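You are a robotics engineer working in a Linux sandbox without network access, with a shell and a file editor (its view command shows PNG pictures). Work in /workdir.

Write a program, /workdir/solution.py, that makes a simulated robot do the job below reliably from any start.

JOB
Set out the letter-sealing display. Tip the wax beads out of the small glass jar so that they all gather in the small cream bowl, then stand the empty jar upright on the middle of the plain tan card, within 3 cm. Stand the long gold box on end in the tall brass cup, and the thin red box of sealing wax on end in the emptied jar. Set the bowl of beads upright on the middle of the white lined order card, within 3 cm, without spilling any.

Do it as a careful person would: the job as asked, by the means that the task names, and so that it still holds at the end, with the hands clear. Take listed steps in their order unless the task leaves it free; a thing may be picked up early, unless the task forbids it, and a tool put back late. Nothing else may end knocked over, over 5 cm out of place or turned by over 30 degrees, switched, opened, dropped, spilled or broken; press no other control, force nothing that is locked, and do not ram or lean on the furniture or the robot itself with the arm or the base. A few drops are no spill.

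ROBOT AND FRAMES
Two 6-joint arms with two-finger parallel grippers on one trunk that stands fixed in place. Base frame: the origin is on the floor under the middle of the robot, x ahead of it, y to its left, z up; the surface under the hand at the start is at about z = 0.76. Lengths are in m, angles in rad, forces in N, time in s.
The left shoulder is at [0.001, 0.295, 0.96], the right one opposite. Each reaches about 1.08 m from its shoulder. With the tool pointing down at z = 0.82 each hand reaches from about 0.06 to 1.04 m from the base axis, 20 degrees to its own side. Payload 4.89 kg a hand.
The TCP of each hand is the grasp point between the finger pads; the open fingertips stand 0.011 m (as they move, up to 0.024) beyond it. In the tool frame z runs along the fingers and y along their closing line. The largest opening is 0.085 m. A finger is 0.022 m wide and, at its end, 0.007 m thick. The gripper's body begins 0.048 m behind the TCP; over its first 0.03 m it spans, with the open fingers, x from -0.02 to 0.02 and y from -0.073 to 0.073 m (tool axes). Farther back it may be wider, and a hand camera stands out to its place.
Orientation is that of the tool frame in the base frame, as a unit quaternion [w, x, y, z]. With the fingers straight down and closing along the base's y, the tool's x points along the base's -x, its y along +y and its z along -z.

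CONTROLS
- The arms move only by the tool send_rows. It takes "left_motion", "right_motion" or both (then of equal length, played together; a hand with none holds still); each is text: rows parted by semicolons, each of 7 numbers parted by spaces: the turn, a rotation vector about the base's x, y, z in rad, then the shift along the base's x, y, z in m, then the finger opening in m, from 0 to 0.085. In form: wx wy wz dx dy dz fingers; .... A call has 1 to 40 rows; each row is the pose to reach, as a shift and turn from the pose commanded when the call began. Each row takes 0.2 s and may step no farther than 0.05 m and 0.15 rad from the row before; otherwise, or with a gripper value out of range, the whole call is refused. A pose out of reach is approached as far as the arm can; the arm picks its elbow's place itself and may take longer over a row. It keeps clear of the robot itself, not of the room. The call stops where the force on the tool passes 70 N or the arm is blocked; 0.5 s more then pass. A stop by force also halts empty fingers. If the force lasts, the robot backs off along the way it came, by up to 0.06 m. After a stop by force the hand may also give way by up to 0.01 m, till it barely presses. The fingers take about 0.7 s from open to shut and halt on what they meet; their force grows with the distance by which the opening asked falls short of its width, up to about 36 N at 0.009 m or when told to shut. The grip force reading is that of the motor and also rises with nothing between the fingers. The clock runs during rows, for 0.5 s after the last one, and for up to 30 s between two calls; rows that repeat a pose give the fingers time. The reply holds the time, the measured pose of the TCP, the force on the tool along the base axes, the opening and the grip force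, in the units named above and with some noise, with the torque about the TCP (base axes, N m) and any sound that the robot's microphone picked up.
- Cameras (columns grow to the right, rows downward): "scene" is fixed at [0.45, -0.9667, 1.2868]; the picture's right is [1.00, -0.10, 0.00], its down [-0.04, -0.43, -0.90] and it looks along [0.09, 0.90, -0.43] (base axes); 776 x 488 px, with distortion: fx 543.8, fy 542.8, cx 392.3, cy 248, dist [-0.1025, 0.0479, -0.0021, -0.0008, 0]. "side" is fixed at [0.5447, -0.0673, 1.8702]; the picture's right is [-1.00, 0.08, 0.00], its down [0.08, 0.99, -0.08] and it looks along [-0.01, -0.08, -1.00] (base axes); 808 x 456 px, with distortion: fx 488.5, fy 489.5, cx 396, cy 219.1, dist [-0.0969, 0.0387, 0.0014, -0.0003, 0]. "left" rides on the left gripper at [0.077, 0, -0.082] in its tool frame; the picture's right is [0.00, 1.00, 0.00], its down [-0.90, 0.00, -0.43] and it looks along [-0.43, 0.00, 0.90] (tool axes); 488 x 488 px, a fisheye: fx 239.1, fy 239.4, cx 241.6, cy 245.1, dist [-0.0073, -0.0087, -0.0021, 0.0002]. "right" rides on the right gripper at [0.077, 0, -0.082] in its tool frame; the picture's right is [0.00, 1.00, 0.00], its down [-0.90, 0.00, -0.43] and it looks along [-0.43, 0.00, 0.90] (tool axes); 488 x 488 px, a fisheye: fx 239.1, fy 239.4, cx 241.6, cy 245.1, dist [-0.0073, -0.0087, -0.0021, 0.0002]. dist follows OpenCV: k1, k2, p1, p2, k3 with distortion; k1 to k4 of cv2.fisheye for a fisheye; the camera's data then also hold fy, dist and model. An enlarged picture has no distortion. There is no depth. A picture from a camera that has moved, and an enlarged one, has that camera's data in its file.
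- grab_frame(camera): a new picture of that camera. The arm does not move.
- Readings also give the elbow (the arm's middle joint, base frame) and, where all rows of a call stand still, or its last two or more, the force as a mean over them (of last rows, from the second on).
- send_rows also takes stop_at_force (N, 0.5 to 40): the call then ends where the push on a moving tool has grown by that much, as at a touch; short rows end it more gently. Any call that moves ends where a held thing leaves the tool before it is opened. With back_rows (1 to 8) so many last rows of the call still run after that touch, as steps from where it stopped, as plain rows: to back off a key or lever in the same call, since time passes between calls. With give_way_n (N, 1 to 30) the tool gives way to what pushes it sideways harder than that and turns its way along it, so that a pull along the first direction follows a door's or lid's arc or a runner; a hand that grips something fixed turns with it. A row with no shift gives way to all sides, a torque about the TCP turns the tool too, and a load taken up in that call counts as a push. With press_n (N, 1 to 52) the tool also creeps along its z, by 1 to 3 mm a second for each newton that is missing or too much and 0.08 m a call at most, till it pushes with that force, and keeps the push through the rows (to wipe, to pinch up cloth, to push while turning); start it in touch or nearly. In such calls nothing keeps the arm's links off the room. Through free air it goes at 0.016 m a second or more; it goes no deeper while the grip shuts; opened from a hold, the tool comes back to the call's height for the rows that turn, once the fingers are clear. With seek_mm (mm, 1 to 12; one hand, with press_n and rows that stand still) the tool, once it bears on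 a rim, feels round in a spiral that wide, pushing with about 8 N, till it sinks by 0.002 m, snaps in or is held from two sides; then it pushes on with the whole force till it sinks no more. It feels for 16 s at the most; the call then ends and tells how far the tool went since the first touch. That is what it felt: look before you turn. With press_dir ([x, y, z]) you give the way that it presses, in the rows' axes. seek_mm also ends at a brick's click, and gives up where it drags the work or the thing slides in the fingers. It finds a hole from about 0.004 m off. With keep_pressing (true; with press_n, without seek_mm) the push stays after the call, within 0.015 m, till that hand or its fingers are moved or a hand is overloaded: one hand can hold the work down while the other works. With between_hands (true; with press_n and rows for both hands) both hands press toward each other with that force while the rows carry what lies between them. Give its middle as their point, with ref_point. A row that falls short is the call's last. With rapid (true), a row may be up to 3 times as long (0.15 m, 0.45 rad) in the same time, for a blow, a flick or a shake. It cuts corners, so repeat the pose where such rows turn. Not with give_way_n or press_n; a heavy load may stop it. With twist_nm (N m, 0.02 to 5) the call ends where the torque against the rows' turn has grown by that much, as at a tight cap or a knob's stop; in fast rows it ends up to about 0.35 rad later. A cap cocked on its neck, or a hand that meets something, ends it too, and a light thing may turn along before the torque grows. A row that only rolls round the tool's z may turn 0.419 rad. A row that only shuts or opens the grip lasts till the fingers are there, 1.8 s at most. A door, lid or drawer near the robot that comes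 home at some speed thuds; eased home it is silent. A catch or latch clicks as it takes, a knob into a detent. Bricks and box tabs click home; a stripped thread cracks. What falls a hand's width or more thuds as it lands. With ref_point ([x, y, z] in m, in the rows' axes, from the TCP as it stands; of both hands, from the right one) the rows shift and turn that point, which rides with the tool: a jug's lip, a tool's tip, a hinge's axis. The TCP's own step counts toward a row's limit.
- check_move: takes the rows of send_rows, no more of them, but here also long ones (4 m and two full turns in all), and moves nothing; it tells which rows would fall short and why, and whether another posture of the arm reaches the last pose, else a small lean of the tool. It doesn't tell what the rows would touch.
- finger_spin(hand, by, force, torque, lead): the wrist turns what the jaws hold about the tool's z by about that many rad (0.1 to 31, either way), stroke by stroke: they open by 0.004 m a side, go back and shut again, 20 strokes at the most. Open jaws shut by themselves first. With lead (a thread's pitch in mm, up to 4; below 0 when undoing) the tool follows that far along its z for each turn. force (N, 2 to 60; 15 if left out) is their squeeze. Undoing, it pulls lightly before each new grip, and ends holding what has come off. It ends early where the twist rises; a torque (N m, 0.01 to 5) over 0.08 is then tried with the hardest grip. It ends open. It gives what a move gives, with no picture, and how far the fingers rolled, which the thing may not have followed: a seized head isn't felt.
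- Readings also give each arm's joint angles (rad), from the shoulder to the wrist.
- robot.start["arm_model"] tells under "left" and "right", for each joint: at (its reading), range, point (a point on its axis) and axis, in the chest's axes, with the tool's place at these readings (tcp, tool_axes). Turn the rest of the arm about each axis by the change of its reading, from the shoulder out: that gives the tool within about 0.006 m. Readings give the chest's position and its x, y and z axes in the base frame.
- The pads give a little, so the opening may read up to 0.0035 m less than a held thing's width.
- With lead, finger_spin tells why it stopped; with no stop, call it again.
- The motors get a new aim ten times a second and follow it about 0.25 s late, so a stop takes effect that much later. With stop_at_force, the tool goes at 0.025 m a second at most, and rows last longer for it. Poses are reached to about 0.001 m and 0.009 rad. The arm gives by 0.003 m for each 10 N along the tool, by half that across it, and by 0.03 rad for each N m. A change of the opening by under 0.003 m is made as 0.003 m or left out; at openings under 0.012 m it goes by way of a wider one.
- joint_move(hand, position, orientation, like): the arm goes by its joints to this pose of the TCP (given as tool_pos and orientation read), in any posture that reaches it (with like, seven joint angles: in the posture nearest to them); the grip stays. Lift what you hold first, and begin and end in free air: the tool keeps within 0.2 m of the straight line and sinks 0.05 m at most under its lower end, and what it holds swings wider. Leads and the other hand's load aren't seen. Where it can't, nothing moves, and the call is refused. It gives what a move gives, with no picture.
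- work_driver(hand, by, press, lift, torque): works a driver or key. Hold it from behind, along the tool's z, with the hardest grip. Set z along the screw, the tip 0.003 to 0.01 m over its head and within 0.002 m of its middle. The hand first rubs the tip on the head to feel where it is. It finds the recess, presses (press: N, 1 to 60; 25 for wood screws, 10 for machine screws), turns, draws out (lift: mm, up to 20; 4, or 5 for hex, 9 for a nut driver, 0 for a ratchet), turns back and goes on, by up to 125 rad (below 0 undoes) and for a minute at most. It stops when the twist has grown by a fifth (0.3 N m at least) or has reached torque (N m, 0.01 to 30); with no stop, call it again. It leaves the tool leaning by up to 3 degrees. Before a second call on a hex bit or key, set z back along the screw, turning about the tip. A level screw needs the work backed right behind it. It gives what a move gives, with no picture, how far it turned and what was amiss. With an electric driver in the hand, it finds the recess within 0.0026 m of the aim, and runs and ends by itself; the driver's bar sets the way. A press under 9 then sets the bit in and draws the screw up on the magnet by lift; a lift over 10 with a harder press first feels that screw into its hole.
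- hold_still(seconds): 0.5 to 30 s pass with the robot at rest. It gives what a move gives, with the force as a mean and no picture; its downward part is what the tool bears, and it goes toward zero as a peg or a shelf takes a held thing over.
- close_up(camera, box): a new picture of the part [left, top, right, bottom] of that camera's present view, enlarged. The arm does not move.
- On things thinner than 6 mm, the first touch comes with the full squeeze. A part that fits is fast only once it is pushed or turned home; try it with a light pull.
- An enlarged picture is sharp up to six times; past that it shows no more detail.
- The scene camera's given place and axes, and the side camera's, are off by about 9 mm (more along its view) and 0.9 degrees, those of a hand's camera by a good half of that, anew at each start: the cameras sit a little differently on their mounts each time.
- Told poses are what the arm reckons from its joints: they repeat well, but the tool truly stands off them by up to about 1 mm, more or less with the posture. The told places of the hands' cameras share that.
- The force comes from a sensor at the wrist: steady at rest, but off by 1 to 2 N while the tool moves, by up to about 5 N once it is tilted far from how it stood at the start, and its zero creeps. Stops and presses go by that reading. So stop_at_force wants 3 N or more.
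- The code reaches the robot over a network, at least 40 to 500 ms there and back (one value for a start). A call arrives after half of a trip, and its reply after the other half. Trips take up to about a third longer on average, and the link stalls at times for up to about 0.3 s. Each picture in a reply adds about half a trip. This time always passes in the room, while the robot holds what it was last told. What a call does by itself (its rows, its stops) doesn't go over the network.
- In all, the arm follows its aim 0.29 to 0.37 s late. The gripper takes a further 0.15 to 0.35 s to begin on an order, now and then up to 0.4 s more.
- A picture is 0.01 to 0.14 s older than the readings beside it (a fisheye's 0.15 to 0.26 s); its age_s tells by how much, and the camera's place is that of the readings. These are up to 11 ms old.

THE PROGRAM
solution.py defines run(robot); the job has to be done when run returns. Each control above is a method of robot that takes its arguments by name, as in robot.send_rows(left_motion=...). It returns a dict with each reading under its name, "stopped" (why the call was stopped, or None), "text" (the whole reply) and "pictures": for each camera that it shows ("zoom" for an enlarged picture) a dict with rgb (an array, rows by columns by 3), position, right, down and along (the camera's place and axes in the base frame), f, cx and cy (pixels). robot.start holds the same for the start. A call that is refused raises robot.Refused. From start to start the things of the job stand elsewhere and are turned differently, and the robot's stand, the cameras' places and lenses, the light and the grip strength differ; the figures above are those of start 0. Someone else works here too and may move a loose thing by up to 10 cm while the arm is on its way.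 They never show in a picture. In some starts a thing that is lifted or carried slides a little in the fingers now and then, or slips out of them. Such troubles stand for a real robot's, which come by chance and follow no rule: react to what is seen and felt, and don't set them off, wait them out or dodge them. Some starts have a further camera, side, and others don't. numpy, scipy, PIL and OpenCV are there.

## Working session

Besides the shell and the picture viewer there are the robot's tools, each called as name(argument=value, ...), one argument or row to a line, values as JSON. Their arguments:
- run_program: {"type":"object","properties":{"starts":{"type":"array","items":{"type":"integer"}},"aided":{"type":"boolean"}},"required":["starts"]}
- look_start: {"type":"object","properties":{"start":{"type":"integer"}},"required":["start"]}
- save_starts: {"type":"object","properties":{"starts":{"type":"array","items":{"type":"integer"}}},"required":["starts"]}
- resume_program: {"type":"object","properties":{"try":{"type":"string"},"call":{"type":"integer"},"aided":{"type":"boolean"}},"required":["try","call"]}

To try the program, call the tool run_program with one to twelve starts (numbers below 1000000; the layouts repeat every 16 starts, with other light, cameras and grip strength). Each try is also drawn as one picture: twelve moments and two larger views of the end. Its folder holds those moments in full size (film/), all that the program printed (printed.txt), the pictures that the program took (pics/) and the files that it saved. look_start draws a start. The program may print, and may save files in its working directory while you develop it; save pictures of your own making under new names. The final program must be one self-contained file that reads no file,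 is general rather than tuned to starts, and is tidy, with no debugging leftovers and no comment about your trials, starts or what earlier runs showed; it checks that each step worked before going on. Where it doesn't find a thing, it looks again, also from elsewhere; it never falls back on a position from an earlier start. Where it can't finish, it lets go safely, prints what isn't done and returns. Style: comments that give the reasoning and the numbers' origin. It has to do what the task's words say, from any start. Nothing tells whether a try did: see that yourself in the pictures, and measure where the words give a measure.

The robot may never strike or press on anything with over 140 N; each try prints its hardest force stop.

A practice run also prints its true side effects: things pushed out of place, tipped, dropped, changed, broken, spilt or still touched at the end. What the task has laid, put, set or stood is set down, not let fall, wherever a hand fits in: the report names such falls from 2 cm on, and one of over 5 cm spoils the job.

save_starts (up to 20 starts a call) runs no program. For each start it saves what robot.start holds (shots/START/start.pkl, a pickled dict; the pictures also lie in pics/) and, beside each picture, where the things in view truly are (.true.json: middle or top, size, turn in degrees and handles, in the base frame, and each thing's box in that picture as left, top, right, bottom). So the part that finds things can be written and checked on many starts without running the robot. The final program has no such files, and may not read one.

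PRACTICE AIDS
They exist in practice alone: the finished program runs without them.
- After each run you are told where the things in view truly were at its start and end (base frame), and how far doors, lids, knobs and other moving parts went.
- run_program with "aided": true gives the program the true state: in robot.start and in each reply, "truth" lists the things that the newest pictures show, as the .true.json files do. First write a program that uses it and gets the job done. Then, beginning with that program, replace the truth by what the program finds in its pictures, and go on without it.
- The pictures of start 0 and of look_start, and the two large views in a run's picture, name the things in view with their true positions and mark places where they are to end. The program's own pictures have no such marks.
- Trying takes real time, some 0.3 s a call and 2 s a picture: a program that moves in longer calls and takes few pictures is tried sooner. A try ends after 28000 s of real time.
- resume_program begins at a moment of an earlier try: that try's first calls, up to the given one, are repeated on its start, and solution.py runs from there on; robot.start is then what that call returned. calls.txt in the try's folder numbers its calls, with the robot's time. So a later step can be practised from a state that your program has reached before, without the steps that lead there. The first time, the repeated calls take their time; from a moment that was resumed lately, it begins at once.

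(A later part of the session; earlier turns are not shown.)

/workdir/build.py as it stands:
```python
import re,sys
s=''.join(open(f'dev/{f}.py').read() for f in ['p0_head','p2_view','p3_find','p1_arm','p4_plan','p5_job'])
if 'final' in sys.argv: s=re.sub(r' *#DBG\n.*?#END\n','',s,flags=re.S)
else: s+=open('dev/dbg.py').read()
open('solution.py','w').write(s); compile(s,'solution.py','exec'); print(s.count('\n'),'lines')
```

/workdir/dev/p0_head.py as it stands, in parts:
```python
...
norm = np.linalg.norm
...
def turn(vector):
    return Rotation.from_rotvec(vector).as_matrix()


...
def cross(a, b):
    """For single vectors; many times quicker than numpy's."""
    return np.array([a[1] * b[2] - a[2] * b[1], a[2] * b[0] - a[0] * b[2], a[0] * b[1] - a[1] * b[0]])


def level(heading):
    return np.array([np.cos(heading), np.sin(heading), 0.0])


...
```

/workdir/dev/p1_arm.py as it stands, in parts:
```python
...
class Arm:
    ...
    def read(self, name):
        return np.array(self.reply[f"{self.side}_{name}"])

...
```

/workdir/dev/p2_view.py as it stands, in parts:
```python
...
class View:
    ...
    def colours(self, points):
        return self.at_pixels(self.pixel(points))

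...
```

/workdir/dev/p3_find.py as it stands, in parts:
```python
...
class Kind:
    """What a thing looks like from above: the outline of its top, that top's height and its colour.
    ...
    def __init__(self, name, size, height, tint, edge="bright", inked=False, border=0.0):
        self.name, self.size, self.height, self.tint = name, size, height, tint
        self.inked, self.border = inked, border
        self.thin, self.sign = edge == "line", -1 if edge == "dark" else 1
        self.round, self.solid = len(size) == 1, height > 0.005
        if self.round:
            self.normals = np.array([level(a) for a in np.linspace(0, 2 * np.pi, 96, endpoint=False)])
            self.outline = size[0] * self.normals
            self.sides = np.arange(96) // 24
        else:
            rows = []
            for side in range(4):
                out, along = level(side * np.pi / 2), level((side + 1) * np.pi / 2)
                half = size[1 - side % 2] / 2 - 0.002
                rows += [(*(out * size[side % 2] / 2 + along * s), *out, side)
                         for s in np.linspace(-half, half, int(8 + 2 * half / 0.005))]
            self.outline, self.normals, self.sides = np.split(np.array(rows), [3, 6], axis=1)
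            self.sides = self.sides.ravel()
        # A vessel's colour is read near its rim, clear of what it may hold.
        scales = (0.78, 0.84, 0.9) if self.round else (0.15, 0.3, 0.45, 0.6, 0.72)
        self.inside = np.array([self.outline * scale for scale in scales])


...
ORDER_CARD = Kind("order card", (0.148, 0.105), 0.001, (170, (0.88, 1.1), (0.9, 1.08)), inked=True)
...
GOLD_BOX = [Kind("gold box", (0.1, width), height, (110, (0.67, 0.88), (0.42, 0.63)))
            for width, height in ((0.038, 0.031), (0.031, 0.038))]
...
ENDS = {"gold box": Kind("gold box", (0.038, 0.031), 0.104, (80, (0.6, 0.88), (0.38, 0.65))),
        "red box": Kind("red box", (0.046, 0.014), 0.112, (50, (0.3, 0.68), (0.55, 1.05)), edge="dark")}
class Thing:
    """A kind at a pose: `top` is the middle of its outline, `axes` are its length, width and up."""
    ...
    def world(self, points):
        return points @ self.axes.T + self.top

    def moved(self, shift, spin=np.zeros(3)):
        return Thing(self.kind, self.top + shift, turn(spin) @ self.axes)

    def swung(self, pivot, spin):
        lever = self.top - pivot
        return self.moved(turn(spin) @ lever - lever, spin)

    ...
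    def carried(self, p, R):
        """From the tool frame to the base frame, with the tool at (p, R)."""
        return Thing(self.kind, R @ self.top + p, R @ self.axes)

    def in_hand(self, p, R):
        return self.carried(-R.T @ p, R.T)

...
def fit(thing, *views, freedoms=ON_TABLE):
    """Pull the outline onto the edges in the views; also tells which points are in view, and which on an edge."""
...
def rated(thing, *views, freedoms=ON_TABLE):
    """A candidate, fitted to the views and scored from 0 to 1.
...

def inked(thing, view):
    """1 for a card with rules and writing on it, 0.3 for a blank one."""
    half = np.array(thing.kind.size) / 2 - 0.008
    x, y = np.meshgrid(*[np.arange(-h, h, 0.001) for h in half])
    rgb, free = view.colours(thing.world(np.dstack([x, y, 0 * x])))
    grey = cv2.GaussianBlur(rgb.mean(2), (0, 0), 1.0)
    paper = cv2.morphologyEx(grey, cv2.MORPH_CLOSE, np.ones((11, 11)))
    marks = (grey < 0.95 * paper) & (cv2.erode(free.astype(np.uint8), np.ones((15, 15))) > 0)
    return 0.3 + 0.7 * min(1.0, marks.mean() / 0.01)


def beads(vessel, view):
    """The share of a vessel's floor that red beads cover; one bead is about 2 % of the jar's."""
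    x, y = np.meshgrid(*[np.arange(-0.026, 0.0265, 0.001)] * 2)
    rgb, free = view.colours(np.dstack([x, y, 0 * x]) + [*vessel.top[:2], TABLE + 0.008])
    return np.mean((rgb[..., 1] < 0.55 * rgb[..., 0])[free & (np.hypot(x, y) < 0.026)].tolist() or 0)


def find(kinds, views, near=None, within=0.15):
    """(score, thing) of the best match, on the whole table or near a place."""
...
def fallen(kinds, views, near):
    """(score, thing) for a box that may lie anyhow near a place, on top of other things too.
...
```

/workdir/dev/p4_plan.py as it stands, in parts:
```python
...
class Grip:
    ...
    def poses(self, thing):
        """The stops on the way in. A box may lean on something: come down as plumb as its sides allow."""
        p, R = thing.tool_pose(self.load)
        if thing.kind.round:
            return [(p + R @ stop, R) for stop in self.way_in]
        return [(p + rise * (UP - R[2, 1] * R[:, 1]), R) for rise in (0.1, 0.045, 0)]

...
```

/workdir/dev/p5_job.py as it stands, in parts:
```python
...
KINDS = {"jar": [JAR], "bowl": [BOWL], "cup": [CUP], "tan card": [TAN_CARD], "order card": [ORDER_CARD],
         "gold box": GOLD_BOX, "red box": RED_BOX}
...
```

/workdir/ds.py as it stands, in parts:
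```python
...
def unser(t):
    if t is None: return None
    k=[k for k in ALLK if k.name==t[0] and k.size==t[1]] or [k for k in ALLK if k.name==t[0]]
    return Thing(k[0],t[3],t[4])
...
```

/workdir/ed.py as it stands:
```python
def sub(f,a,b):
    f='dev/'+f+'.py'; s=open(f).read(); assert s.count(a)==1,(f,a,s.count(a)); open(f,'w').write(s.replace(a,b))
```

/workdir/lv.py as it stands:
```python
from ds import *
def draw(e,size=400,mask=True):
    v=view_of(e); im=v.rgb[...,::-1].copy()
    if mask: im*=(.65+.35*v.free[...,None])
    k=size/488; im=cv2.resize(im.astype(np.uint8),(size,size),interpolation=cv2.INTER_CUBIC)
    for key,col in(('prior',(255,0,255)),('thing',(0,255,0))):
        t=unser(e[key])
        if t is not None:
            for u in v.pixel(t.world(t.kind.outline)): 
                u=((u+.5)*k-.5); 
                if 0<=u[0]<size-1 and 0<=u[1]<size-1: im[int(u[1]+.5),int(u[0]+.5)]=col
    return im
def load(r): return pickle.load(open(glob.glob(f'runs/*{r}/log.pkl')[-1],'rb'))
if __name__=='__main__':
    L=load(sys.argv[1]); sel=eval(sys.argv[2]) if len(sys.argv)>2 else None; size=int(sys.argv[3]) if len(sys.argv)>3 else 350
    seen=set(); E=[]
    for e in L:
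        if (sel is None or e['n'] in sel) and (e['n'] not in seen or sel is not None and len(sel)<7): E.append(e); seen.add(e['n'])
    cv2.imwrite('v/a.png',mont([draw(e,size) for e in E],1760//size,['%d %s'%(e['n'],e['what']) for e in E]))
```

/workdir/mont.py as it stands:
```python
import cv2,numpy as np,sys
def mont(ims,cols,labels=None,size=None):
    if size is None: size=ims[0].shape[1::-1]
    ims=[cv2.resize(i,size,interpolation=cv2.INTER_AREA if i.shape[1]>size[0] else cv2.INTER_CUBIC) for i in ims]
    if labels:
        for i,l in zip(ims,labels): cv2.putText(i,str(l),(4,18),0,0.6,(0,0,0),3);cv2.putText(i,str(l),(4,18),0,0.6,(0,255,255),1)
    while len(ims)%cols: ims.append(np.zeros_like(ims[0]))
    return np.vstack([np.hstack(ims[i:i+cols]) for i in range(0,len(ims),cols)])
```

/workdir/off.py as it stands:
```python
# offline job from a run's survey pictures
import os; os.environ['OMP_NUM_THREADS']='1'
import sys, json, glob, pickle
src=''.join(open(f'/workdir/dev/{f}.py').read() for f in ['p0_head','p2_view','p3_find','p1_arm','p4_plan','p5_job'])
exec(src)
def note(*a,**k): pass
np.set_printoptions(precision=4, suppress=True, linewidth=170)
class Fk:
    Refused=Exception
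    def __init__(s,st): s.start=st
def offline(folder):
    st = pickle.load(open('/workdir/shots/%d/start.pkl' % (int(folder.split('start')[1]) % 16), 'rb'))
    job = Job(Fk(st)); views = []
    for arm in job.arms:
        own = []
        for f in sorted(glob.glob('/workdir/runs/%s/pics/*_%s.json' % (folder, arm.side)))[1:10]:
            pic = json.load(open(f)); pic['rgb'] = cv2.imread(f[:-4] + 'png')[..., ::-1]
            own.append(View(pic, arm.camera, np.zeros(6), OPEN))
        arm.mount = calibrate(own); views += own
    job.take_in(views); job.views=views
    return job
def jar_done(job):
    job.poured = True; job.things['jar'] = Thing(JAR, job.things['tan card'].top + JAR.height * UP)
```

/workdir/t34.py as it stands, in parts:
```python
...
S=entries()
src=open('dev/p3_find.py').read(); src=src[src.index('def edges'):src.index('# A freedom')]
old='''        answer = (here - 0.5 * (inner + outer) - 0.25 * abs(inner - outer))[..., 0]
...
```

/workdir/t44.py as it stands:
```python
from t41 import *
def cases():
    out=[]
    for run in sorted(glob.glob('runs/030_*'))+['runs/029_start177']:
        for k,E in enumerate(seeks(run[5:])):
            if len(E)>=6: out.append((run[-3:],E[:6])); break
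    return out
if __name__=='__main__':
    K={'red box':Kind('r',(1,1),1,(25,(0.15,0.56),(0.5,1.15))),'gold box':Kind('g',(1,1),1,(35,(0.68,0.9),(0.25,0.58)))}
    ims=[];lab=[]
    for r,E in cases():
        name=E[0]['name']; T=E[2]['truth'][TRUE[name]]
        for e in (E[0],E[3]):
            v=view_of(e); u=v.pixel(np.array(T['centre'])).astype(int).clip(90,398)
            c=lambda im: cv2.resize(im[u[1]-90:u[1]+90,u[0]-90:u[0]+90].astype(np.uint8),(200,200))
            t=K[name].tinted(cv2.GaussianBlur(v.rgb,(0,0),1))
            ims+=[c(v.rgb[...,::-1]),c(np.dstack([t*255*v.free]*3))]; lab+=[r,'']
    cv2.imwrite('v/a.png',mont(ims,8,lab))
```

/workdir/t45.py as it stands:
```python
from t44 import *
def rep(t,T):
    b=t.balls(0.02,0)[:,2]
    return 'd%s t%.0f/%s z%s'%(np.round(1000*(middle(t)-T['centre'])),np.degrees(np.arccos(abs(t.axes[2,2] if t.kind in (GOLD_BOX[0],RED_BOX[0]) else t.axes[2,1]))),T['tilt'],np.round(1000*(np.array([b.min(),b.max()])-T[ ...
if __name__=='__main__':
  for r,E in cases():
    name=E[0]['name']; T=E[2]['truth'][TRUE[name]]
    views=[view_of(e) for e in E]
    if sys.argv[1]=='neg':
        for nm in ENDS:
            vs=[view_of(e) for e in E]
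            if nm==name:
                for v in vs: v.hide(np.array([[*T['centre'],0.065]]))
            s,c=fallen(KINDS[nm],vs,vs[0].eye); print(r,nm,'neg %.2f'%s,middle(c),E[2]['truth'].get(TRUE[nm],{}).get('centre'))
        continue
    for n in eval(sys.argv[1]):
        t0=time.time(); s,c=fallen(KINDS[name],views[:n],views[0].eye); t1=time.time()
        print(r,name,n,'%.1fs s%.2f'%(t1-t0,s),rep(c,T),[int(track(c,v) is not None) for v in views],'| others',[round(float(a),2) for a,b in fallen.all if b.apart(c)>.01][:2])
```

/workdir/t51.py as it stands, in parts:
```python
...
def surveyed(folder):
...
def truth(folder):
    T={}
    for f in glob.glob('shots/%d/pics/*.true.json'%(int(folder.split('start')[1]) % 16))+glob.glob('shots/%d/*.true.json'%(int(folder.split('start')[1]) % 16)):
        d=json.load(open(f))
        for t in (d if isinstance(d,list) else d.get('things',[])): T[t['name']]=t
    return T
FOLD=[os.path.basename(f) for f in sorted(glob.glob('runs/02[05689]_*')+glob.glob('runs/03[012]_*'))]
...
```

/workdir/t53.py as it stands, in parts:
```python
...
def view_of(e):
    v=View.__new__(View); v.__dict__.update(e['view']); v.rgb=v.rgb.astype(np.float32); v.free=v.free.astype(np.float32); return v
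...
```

```bash
cd /workdir && python - <<'E'
from ed import sub
sub('p3_find','''Kind("red box", (0.108, 0.046), 0.014, (50, (0.4, 0.62), (0.55, 1.05)))]''','''Kind("red box", (0.108, 0.046), 0.014, (50, (0.4, 0.62), (0.55, 1.05)), inked=True)]''')
sub('p3_find','''    return score * (inked(thing, views[0]) if kind.inked else 1.0), thing''','''    return score * (max(inked(thing, view) for view in views) if kind.inked else 1.0), thing''')
sub('p3_find','''    """1 for a card with rules and writing on it, 0.3 for a blank one."""
    half = np.array(thing.kind.size) / 2 - 0.008
    x, y = np.meshgrid(*[np.arange(-h, h, 0.001) for h in half])
    rgb, free = view.colours(thing.world(np.dstack([x, y, 0 * x])))
    grey = cv2.GaussianBlur(rgb.mean(2), (0, 0), 1.0)
    paper = cv2.morphologyEx(grey, cv2.MORPH_CLOSE, np.ones((11, 11)))
    marks = (grey < 0.95 * paper) & (cv2.erode(free.astype(np.uint8), np.ones((15, 15))) > 0)
    return 0.3 + 0.7 * min(1.0, marks.mean() / 0.01)
''','''    """1 for a face with writing on it, 0.3 for a blank one, such as a plain card or a block of wood."""
    half = np.array(thing.kind.size) / 2 - 0.008
    x, y = np.meshgrid(*[np.arange(-h, h, 0.001) for h in half])
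    rgb, free = view.colours(thing.world(np.dstack([x, y, 0 * x])))
    rgb, free = cv2.GaussianBlur(rgb, (0, 0), 1.0), cv2.erode(free.astype(np.uint8), np.ones((15, 15))) > 0
    if thing.kind is ORDER_CARD:
        # Rules and ink are thin, and darker than the paper.
        grey = rgb.mean(2)
        marks, enough = grey < 0.95 * cv2.morphologyEx(grey, cv2.MORPH_CLOSE, np.ones((11, 11))), 0.01
    else:
        # Gold letters cover about a quarter of the red box's face, and are yellower; wood grain is not.
        yellow = (rgb[..., 1] + 1) / (rgb[..., 0] + 1)
        marks, enough = yellow > np.median(yellow) + 0.06, 0.12
    return 0.3 + 0.7 * min(1.0, (marks & free).mean() / enough)
''')
sub('p3_find','''                found += [rated(thing, view) for view in showing[:3]]
''','''                # In one view a larger, lower block can pass for a box; in several at once it can't.
                groups = [showing[:n + 2] if kind.name in ENDS else [view] for n, view in enumerate(showing[:3])]
                found += [rated(thing, *group) for group in groups]
''')
sub('p3_find','''    found = []
    for middle, axes in zip(middles, turns.as_matrix()):
        # Of its four long faces, the one that looks up counts as its top. That face's edges give the last
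        # millimetres, but the narrower it is, the less they tell of its roll.
        rolls = [axes @ turn(quarter * np.pi / 2 * level(0)) for quarter in range(4)]
        quarter = np.argmax([axes[2, 2] for axes in rolls])
        kind, axes = kinds[quarter % 2], rolls[quarter]
        box = Thing(kind, middle + kind.height / 2 * axes[:, 2], axes)
        freedoms = block_diag(0.004 * np.eye(3), (axes * [40 * kind.size[1] ** 2, 0.07, 0.07]).T)
        found.append(rated(fit(box, *views, freedoms=freedoms)[0], *views, freedoms=freedoms))
    #DBG
    fallen.all = sorted(found, key=lambda match: -match[0])
    #END
    return max(found, key=lambda match: match[0])
''','''    found = [refined(kinds, middle, axes, views) for middle, axes in zip(middles, turns.as_matrix())]
    #DBG
    fallen.all = sorted(found, key=lambda match: -match[0])
    #END
    return max(found, key=lambda match: match[0])


def refined(kinds, middle, axes, views):
    """(score, thing) for a box that lies about so; the edges of its uppermost face give the last millimetres."""
    rolls = [axes @ turn(quarter * np.pi / 2 * level(0)) for quarter in range(4)]
    quarter = np.argmax([axes[2, 2] for axes in rolls])
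    kind, axes = kinds[quarter % 2], rolls[quarter]
    face = box = Thing(kind, middle + kind.height / 2 * axes[:, 2], axes)
    if abs(axes[2, 0]) > 0.9:
        up, wide = np.sign(axes[2, 0]) * axes[:, 0], axes[:, 1 if kind.size[1] > kind.height else 2]
        face = Thing(ENDS[kind.name], middle + kind.size[0] / 2 * up, np.column_stack([wide, cross(up, wide), up]))
    # The narrower a face is, the less its edges tell of its slope that way.
    slopes = np.minimum(40 * np.array(face.kind.size[::-1]) ** 2, 0.07)
    freedoms = block_diag(0.004 * np.eye(3), (face.axes * [*slopes, 0.07]).T)
    score, fitted = rated(fit(face, *views, freedoms=freedoms)[0], *views, freedoms=freedoms)
    return score, box.in_hand(face.top, face.axes).carried(fitted.top, fitted.axes)
''')
E
cat > t55.py <<'E'
from t45 import *
L=load('032_start192')
for first in (261,325,350):
    E=[e for e in L if e['what']=='seek' and e['n']>=first][:6]; views=[view_of(e) for e in E]
    s,c=fallen(GOLD_BOX,views,np.array([.86,.08,.8])); print('%.2f'%s,middle(c),c.axes[:,0],c.axes[:,2],c.kind.size,[round(float(a),2) for a,b in fallen.all[:8]], 'level',find(GOLD_BOX,views,middle(c),0.2)[0])
E
export OMP_NUM_THREADS=1; python t55.py & python t45.py "6,"; wait
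```

```text
0.81 [0.8203 0.0907 0.8106] [-0.0091  0.0382 -0.9992] [-0.0701  0.9968  0.0388] (0.1, 0.031) [0.81, 0.81, 0.81, 0.81, 0.81, 0.81, 0.8, 0.8] level 0.40362347231581464
0.85 [0.8185 0.0879 0.8106] [ 0.0189 -0.0038  0.9998] [ 0.0496 -0.9988 -0.0047] (0.1, 0.031) [0.85, 0.85, 0.85, 0.85, 0.85, 0.84, 0.84, 0.84] level 0.4859004317449851
0.84 [0.8209 0.0871 0.8098] [ 0.0318 -0.0391 -0.9987] [0.9978 0.0588 0.0295] (0.1, 0.038) [0.84, 0.83, 0.83, 0.83, 0.82, 0.82, 0.82, 0.82] level 0.6617638123653553
180 red box 6 2.2s s0.68 d[-1. -0. -1.] t52/54 z[-1. -2.] [1, 1, 1, 1, 1, 0] | others [0.64, 0.64]
181 red box 6 2.2s s0.80 d[ 0. -1. -1.] t82/98 z[-2. -2.] [1, 1, 1, 1, 0, 0] | others []
182 red box 6 2.0s s0.69 d[ 0. -2. -0.] t2/0 z[-1. -0.] [0, 1, 0, 0, 1, 1] | others []
183 red box 6 2.1s s0.91 d[-1.  0. -1.] t90/90 z[-2.  0.] [1, 1, 1, 1, 1, 1] | others []
184 gold box 6 2.1s s0.89 d[-0. -1.  4.] t83/90 z[2. 6.] [1, 1, 1, 1, 1, 1] | others []
185 red box 6 2.1s s0.93 d[-1. -0.  0.] t1/0 z[-0.  1.] [1, 1, 1, 1, 1, 1] | others []
186 red box 6 2.1s s0.91 d[-0. -1. -1.] t1/0 z[-2. -1.] [1, 1, 0, 1, 1, 1] | others []
187 red box 6 2.0s s0.91 d[-0.  1. -0.] t47/46 z[-1. -1.] [1, 1, 0, 0, 1, 1] | others []
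188 gold box 6 2.2s s0.97 d[-0. -0.  1.] t17/18 z[2. 0.] [1, 1, 1, 1, 1, 1] | others [0.39, 0.36]
189 red box 6 2.1s s0.90 d[-0. -1. -0.] t0/0 z[-1. -0.] [1, 1, 0, 1, 1, 1] | others []
190 red box 6 2.1s s0.81 d[-0.  0. -0.] t1/0 z[-1.  0.] [1, 0, 0, 1, 1, 1] | others []
191 red box 6 2.2s s0.82 d[ 0.  0. -1.] t87/90 z[-3. -0.] [1, 1, 0, 1, 1, 1] | others [0.3, 0.29]
177 red box 6 2.2s s0.89 d[-0. -1. -0.] t87/86 z[-0. -1.] [1, 1, 1, 0, 1, 0] | others []
```

```bash
cd /workdir && python - <<'E'
from ed import sub
sub('p4_plan','''    return [thing.moved(0, angle * thing.axes[:, 2]) for angle in (0, np.pi)]
''','''    ways = [thing.moved(0, angle * thing.axes[:, 2]) for angle in (0, np.pi)]
    # A box that has come to stand on end can also be taken from behind.
    middle = thing.top - thing.kind.height / 2 * thing.axes[:, 2]
    return ways + [way.swung(middle, np.pi * way.axes[:, 0]) for way in ways if way.axes[2, 2] < 0.5]
''')
sub('p5_job','''        self.missed.append((grip.poses(thing)[0][0], grip.opening))
''','''        self.things[name] = thing
        self.missed.append((grip.poses(thing)[0][0], grip.opening))
''')
E
cat > t56.py <<'E'
from t51 import *
for folder in FOLD[int(sys.argv[1])::2]:
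    try: views=surveyed(folder)
    except Exception as e: print(folder,e); continue
    T=truth(folder); row=[folder]
    for name,tn in (('gold box','gold sticker box'),('red box','sealing wax box'),('order card','order card')):
        s,t=find(KINDS[name],views); row+=['%.2f %.1f %.2f'%(s,1000*norm(t.top[:2]-T[tn]['centre'][:2]),max([a for a,b in find.all if norm(b.top-t.top)>.008],default=0))]
    print(*row,flush=True)
E
python t56.py 0 > t56_0.txt 2>&1 & python t56.py 1 > t56_1.txt 2>&1; wait; cat t56_?.txt | python -c "
import sys,numpy as np
R=[l.split() for l in sys.stdin]; A=np.array([r[1:] for r in R],float); print(len(A))
for k in range(3): print(np.sort(A[:,3*k])[:6],np.sort(A[:,3*k+1])[-4:],np.sort(A[:,3*k+2])[-4:])"
```

```text
94
[0.95 0.96 0.97 0.97 0.97 0.97] [2.  2.3 2.4 2.5] [0.63 0.64 0.65 0.68]
[0.9  0.9  0.91 0.93 0.93 0.93] [2.  2.4 2.5 2.9] [0.74 0.75 0.75 0.85]
[0.81 1.   1.   1.   1.   1.  ] [2.1 2.2 2.3 2.4] [0.7  0.7  0.73 0.81]
```

```bash
cd /workdir && cat t56_?.txt | awk '$7>0.72 || $8<0.9 || $10>0.72'; cat > t57.py <<'E'
from t51 import *
from mont import mont
ims=[];lab=[]
for folder,name in [a.split(':') for a in sys.argv[1:]]:
    views=surveyed(folder); s,t=find(KINDS[name],views)
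    for sc,t in [(s,t),[(a,b) for a,b in find.all if norm(b.top-t.top)>.008][0]]:
      print(folder,sc,t.kind.size,t.top)
      for v in sorted(views,key=lambda v: norm(v.eye[:2] - t.top[:2]))[:3]:
        x,y=np.meshgrid(np.arange(-.09,.09,.0007),np.arange(-.065,.065,.0007))
        ims.append(v.colours(t.world(np.dstack([x,y,0*x])))[0][...,::-1].clip(0,255).astype(np.uint8).copy()); lab.append('%s %.2f'%(folder[-3:],sc))
cv2.imwrite('v/a.png',mont(ims,6,lab))
E
```

```text
020_start112 1.00 1.5 0.43 0.99 0.4 0.85 1.00 0.6 0.57
025_start135 0.97 0.4 0.44 0.99 0.4 0.73 1.00 0.9 0.56
026_start148 0.99 0.6 0.56 1.00 0.5 0.75 1.00 1.6 0.57
026_start150 1.00 0.5 0.52 0.93 0.1 0.56 1.00 0.9 0.73
028_start154 1.00 1.3 0.59 1.00 0.8 0.69 0.81 1.8 0.39
031_start185 1.00 1.4 0.56 1.00 1.0 0.75 1.00 0.3 0.58
032_start201 1.00 2.3 0.68 1.00 2.5 0.74 1.00 0.6 0.81
```

```bash
cd /workdir && python t57.py "020_start112:red box" "026_start148:red box" "028_start154:order card" "032_start201:order card"
```

```text
020_start112 0.9901785714285714 (0.108, 0.014) [ 0.8871 -0.0274  0.806 ]
020_start112 0.8495535714285714 (0.108, 0.046) [ 0.9519 -0.002   0.774 ]
026_start148 1.0 (0.108, 0.014) [0.8124 0.1717 0.806 ]
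026_start148 0.7504631696428571 (0.108, 0.046) [0.902  0.0484 0.774 ]
028_start154 0.8124276472591079 (0.148, 0.105) [ 0.7482 -0.2547  0.761 ]
028_start154 0.38731845238095236 (0.148, 0.105) [ 0.7321 -0.2545  0.761 ]
032_start201 1.0 (0.148, 0.105) [ 0.7495 -0.1546  0.761 ]
032_start201 0.8074386160714286 (0.148, 0.105) [ 0.7497 -0.3259  0.761 ]
```

View /workdir/v/a.png

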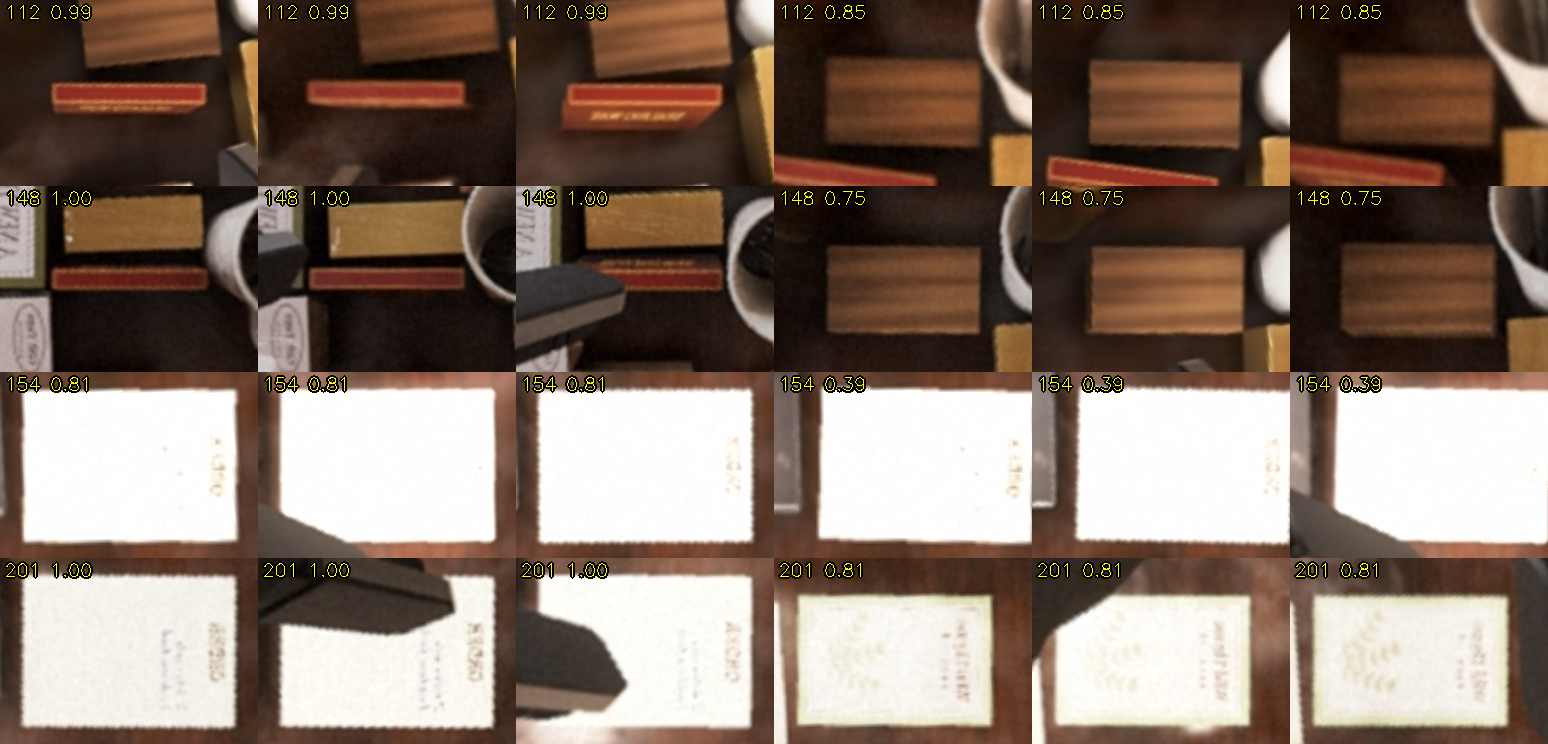

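```bash
cd /workdir && python - <<'E'
from ed import sub
sub('p3_find','(max(inked(thing, view) for view in views) if kind.inked else 1.0)','(inked(thing, views) if kind.inked else 1.0)')
s=open('dev/p3_find.py').read(); a=s.index('def inked('); b=s.index('def beads(')
s=s[:a]+'''def inked(thing, views):
    """1 for a face with writing on it, 0.3 for a blank one, such as a plain card or a block of wood."""
    x, y = np.meshgrid(*[np.arange(-half, half, 0.001) for half in np.array(thing.kind.size) / 2 - 0.008])
    written = []
    for view in views:
        rgb, free = view.colours(thing.world(np.dstack([x, y, 0 * x])))
        rgb, free = cv2.GaussianBlur(rgb, (0, 0), 1.0), cv2.erode(free.astype(np.uint8), np.ones((15, 15))) > 0
        if thing.kind is ORDER_CARD:
            # Rules and ink are thin, and darker than the paper.
            grey = rgb.mean(2)
            marks, enough = grey < 0.95 * cv2.morphologyEx(grey, cv2.MORPH_CLOSE, np.ones((11, 11))), 0.01
        else:
            # Gold letters cover about a quarter of the red box's face, and are yellower; wood grain is not.
            yellow = (rgb[..., 1] + 1) / (rgb[..., 0] + 1)
            marks, enough = yellow > np.median(yellow) + 0.06, 0.12
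        written += [min(1.0, (marks & free).mean() / enough)] if free.any() else []
    return 0.3 + 0.7 * np.median(written or 0)


'''+s[b:]
open('dev/p3_find.py','w').write(s)
sub('p3_find','''        # A vessel's colour is read near its rim, clear of what it may hold.
        scales = (0.78, 0.84, 0.9) if self.round else (0.15, 0.3, 0.45, 0.6, 0.72)
''','''        # A vessel's colour is read near its rim, clear of what it may hold; a card's near its border,
        # which tells it from a smaller one.
        scales = (0.78, 0.84, 0.9) if self.round else (0.15, 0.3, 0.45, 0.6, 0.72) if self.solid else (0.5, 0.9, 0.93)
''')
E
cat > t58.py <<'E'
from lv import *
import copy as cp
R=[]
for f in sorted(glob.glob('runs/02[5689]*/log.pkl')+glob.glob('runs/032*/log.pkl'))[int(sys.argv[1])::2]:
    for e in pickle.load(open(f,'rb')):
        if e['what'] in('spot','seek') and 'card' in e['name'] and e['score']>0.7:
            t=unser(e['thing']); v=view_of(e); k=t.kind; new=k.inside
            a=rated(t,v)[0]; k.inside=np.array([k.outline*s for s in (0.15, 0.3, 0.45, 0.6, 0.72)]); b=rated(t,v)[0]; k.inside=new
            R.append((a-b,a,b,f[5:17],e['n'],e['name']))
R.sort(); print(len(R),np.mean([r[0] for r in R]))
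for r in R[:5]+R[-2:]: print('%.2f new %.2f old %.2f'%r[:3],*r[3:])
E
export OMP_NUM_THREADS=1; python t58.py 0 & python t58.py 1; wait;  python t57.py "020_start112:red box" "026_start148:red box" "028_start154:order card" "032_start201:order card" & python t45.py "6," | cut -c1-70; wait
```

```text
220 0.1527469448179297
0.00 new 0.00 old 0.00 025_start131 199 order card
0.00 new 0.00 old 0.00 025_start133 228 order card
0.00 new 0.00 old 0.00 026_start140 218 order card
0.00 new 0.00 old 0.00 026_start140 221 order card
0.00 new 0.00 old 0.00 026_start144 220 order card
0.64 new 0.81 old 0.16 032_start203 222 order card
0.72 new 0.72 old 0.00 029_start177 91 tan card
209 0.15499539927656922
-0.04 new 0.40 old 0.44 025_start128 213 order card
0.00 new 0.00 old 0.00 025_start130 218 order card
0.00 new 0.00 old 0.00 025_start132 221 order card
0.00 new 0.00 old 0.00 025_start134 202 order card
0.00 new 0.00 old 0.00 025_start134 205 order card
0.64 new 0.81 old 0.16 032_start202 290 order card
0.70 new 0.70 old 0.00 025_start134 96 tan card
020_start112 0.9901785714285714 (0.108, 0.014) [ 0.8871 -0.0274  0.806 ]
020_start112 0.6363367004053934 (0.108, 0.046) [ 0.9813 -0.2811  0.774 ]
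026_start148 1.0 (0.108, 0.014) [0.8124 0.1717 0.806 ]
026_start148 0.4968037974683544 (0.108, 0.014) [0.8253 0.1716 0.806 ]
028_start154 0.8124276472591079 (0.148, 0.105) [ 0.7482 -0.2547  0.761 ]
028_start154 0.38731845238095236 (0.148, 0.105) [ 0.7321 -0.2545  0.761 ]
032_start201 1.0 (0.148, 0.105) [ 0.7495 -0.1546  0.761 ]
032_start201 0.552157738095238 (0.148, 0.105) [ 0.7324 -0.1551  0.761 ]
180 red box 6 2.6s s0.68 d[-1. -0. -1.] t52/54 z[-1. -2.] [1, 1, 1, 1,
181 red box 6 2.5s s0.80 d[ 0. -1. -1.] t82/98 z[-2. -2.] [1, 1, 1, 1,
182 red box 6 2.4s s0.69 d[ 0. -2. -0.] t2/0 z[-1. -0.] [0, 1, 0, 0, 1
183 red box 6 2.4s s0.91 d[-1.  0. -1.] t90/90 z[-2.  0.] [1, 1, 1, 1,
184 gold box 6 2.5s s0.89 d[-0. -1.  4.] t83/90 z[2. 6.] [1, 1, 1, 1, 
185 red box 6 2.5s s0.93 d[-1. -0.  0.] t1/0 z[-0.  1.] [1, 1, 1, 1, 1
186 red box 6 2.4s s0.91 d[-0. -1. -1.] t1/0 z[-2. -1.] [1, 1, 0, 1, 1
187 red box 6 2.3s s0.91 d[-0.  1. -0.] t47/46 z[-1. -1.] [1, 1, 0, 0,
188 gold box 6 2.3s s0.97 d[-0. -0.  1.] t17/18 z[2. 0.] [1, 1, 1, 1, 
189 red box 6 2.3s s0.90 d[-0. -1. -0.] t0/0 z[-1. -0.] [1, 1, 0, 1, 1
190 red box 6 2.4s s0.81 d[-0.  0. -0.] t1/0 z[-1.  0.] [1, 0, 0, 1, 1
191 red box 6 2.3s s0.82 d[ 0.  0. -1.] t87/90 z[-3. -0.] [1, 1, 0, 1,
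177 red box 6 2.2s s0.89 d[-0. -1. -0.] t87/86 z[-0. -1.] [1, 1, 1, 0,
```

```bash
cd /workdir && cp -r dev bak/11 && python - <<'E'
s=open('t56.py').read().replace("(('gold box','gold sticker box'),('red box','sealing wax box'),('order card','order card'))","(('gold box','gold sticker box'),('red box','sealing wax box'),('order card','order card'),('jar','wax bead jar'),('bowl','small bowl'),('cup','brass cup'),('tan card','kraft card'))").replace("T[tn]['centre']","T[tn].get('centre',T[tn].get('top'))")
open('t56.py','w').write(s)
E
(nice python t56.py 0 > t56_0.txt 2>&1 &) ; (nice python t56.py 1 > t56_1.txt 2>&1 &) ; python build.py
```

```text
1841 lines
```

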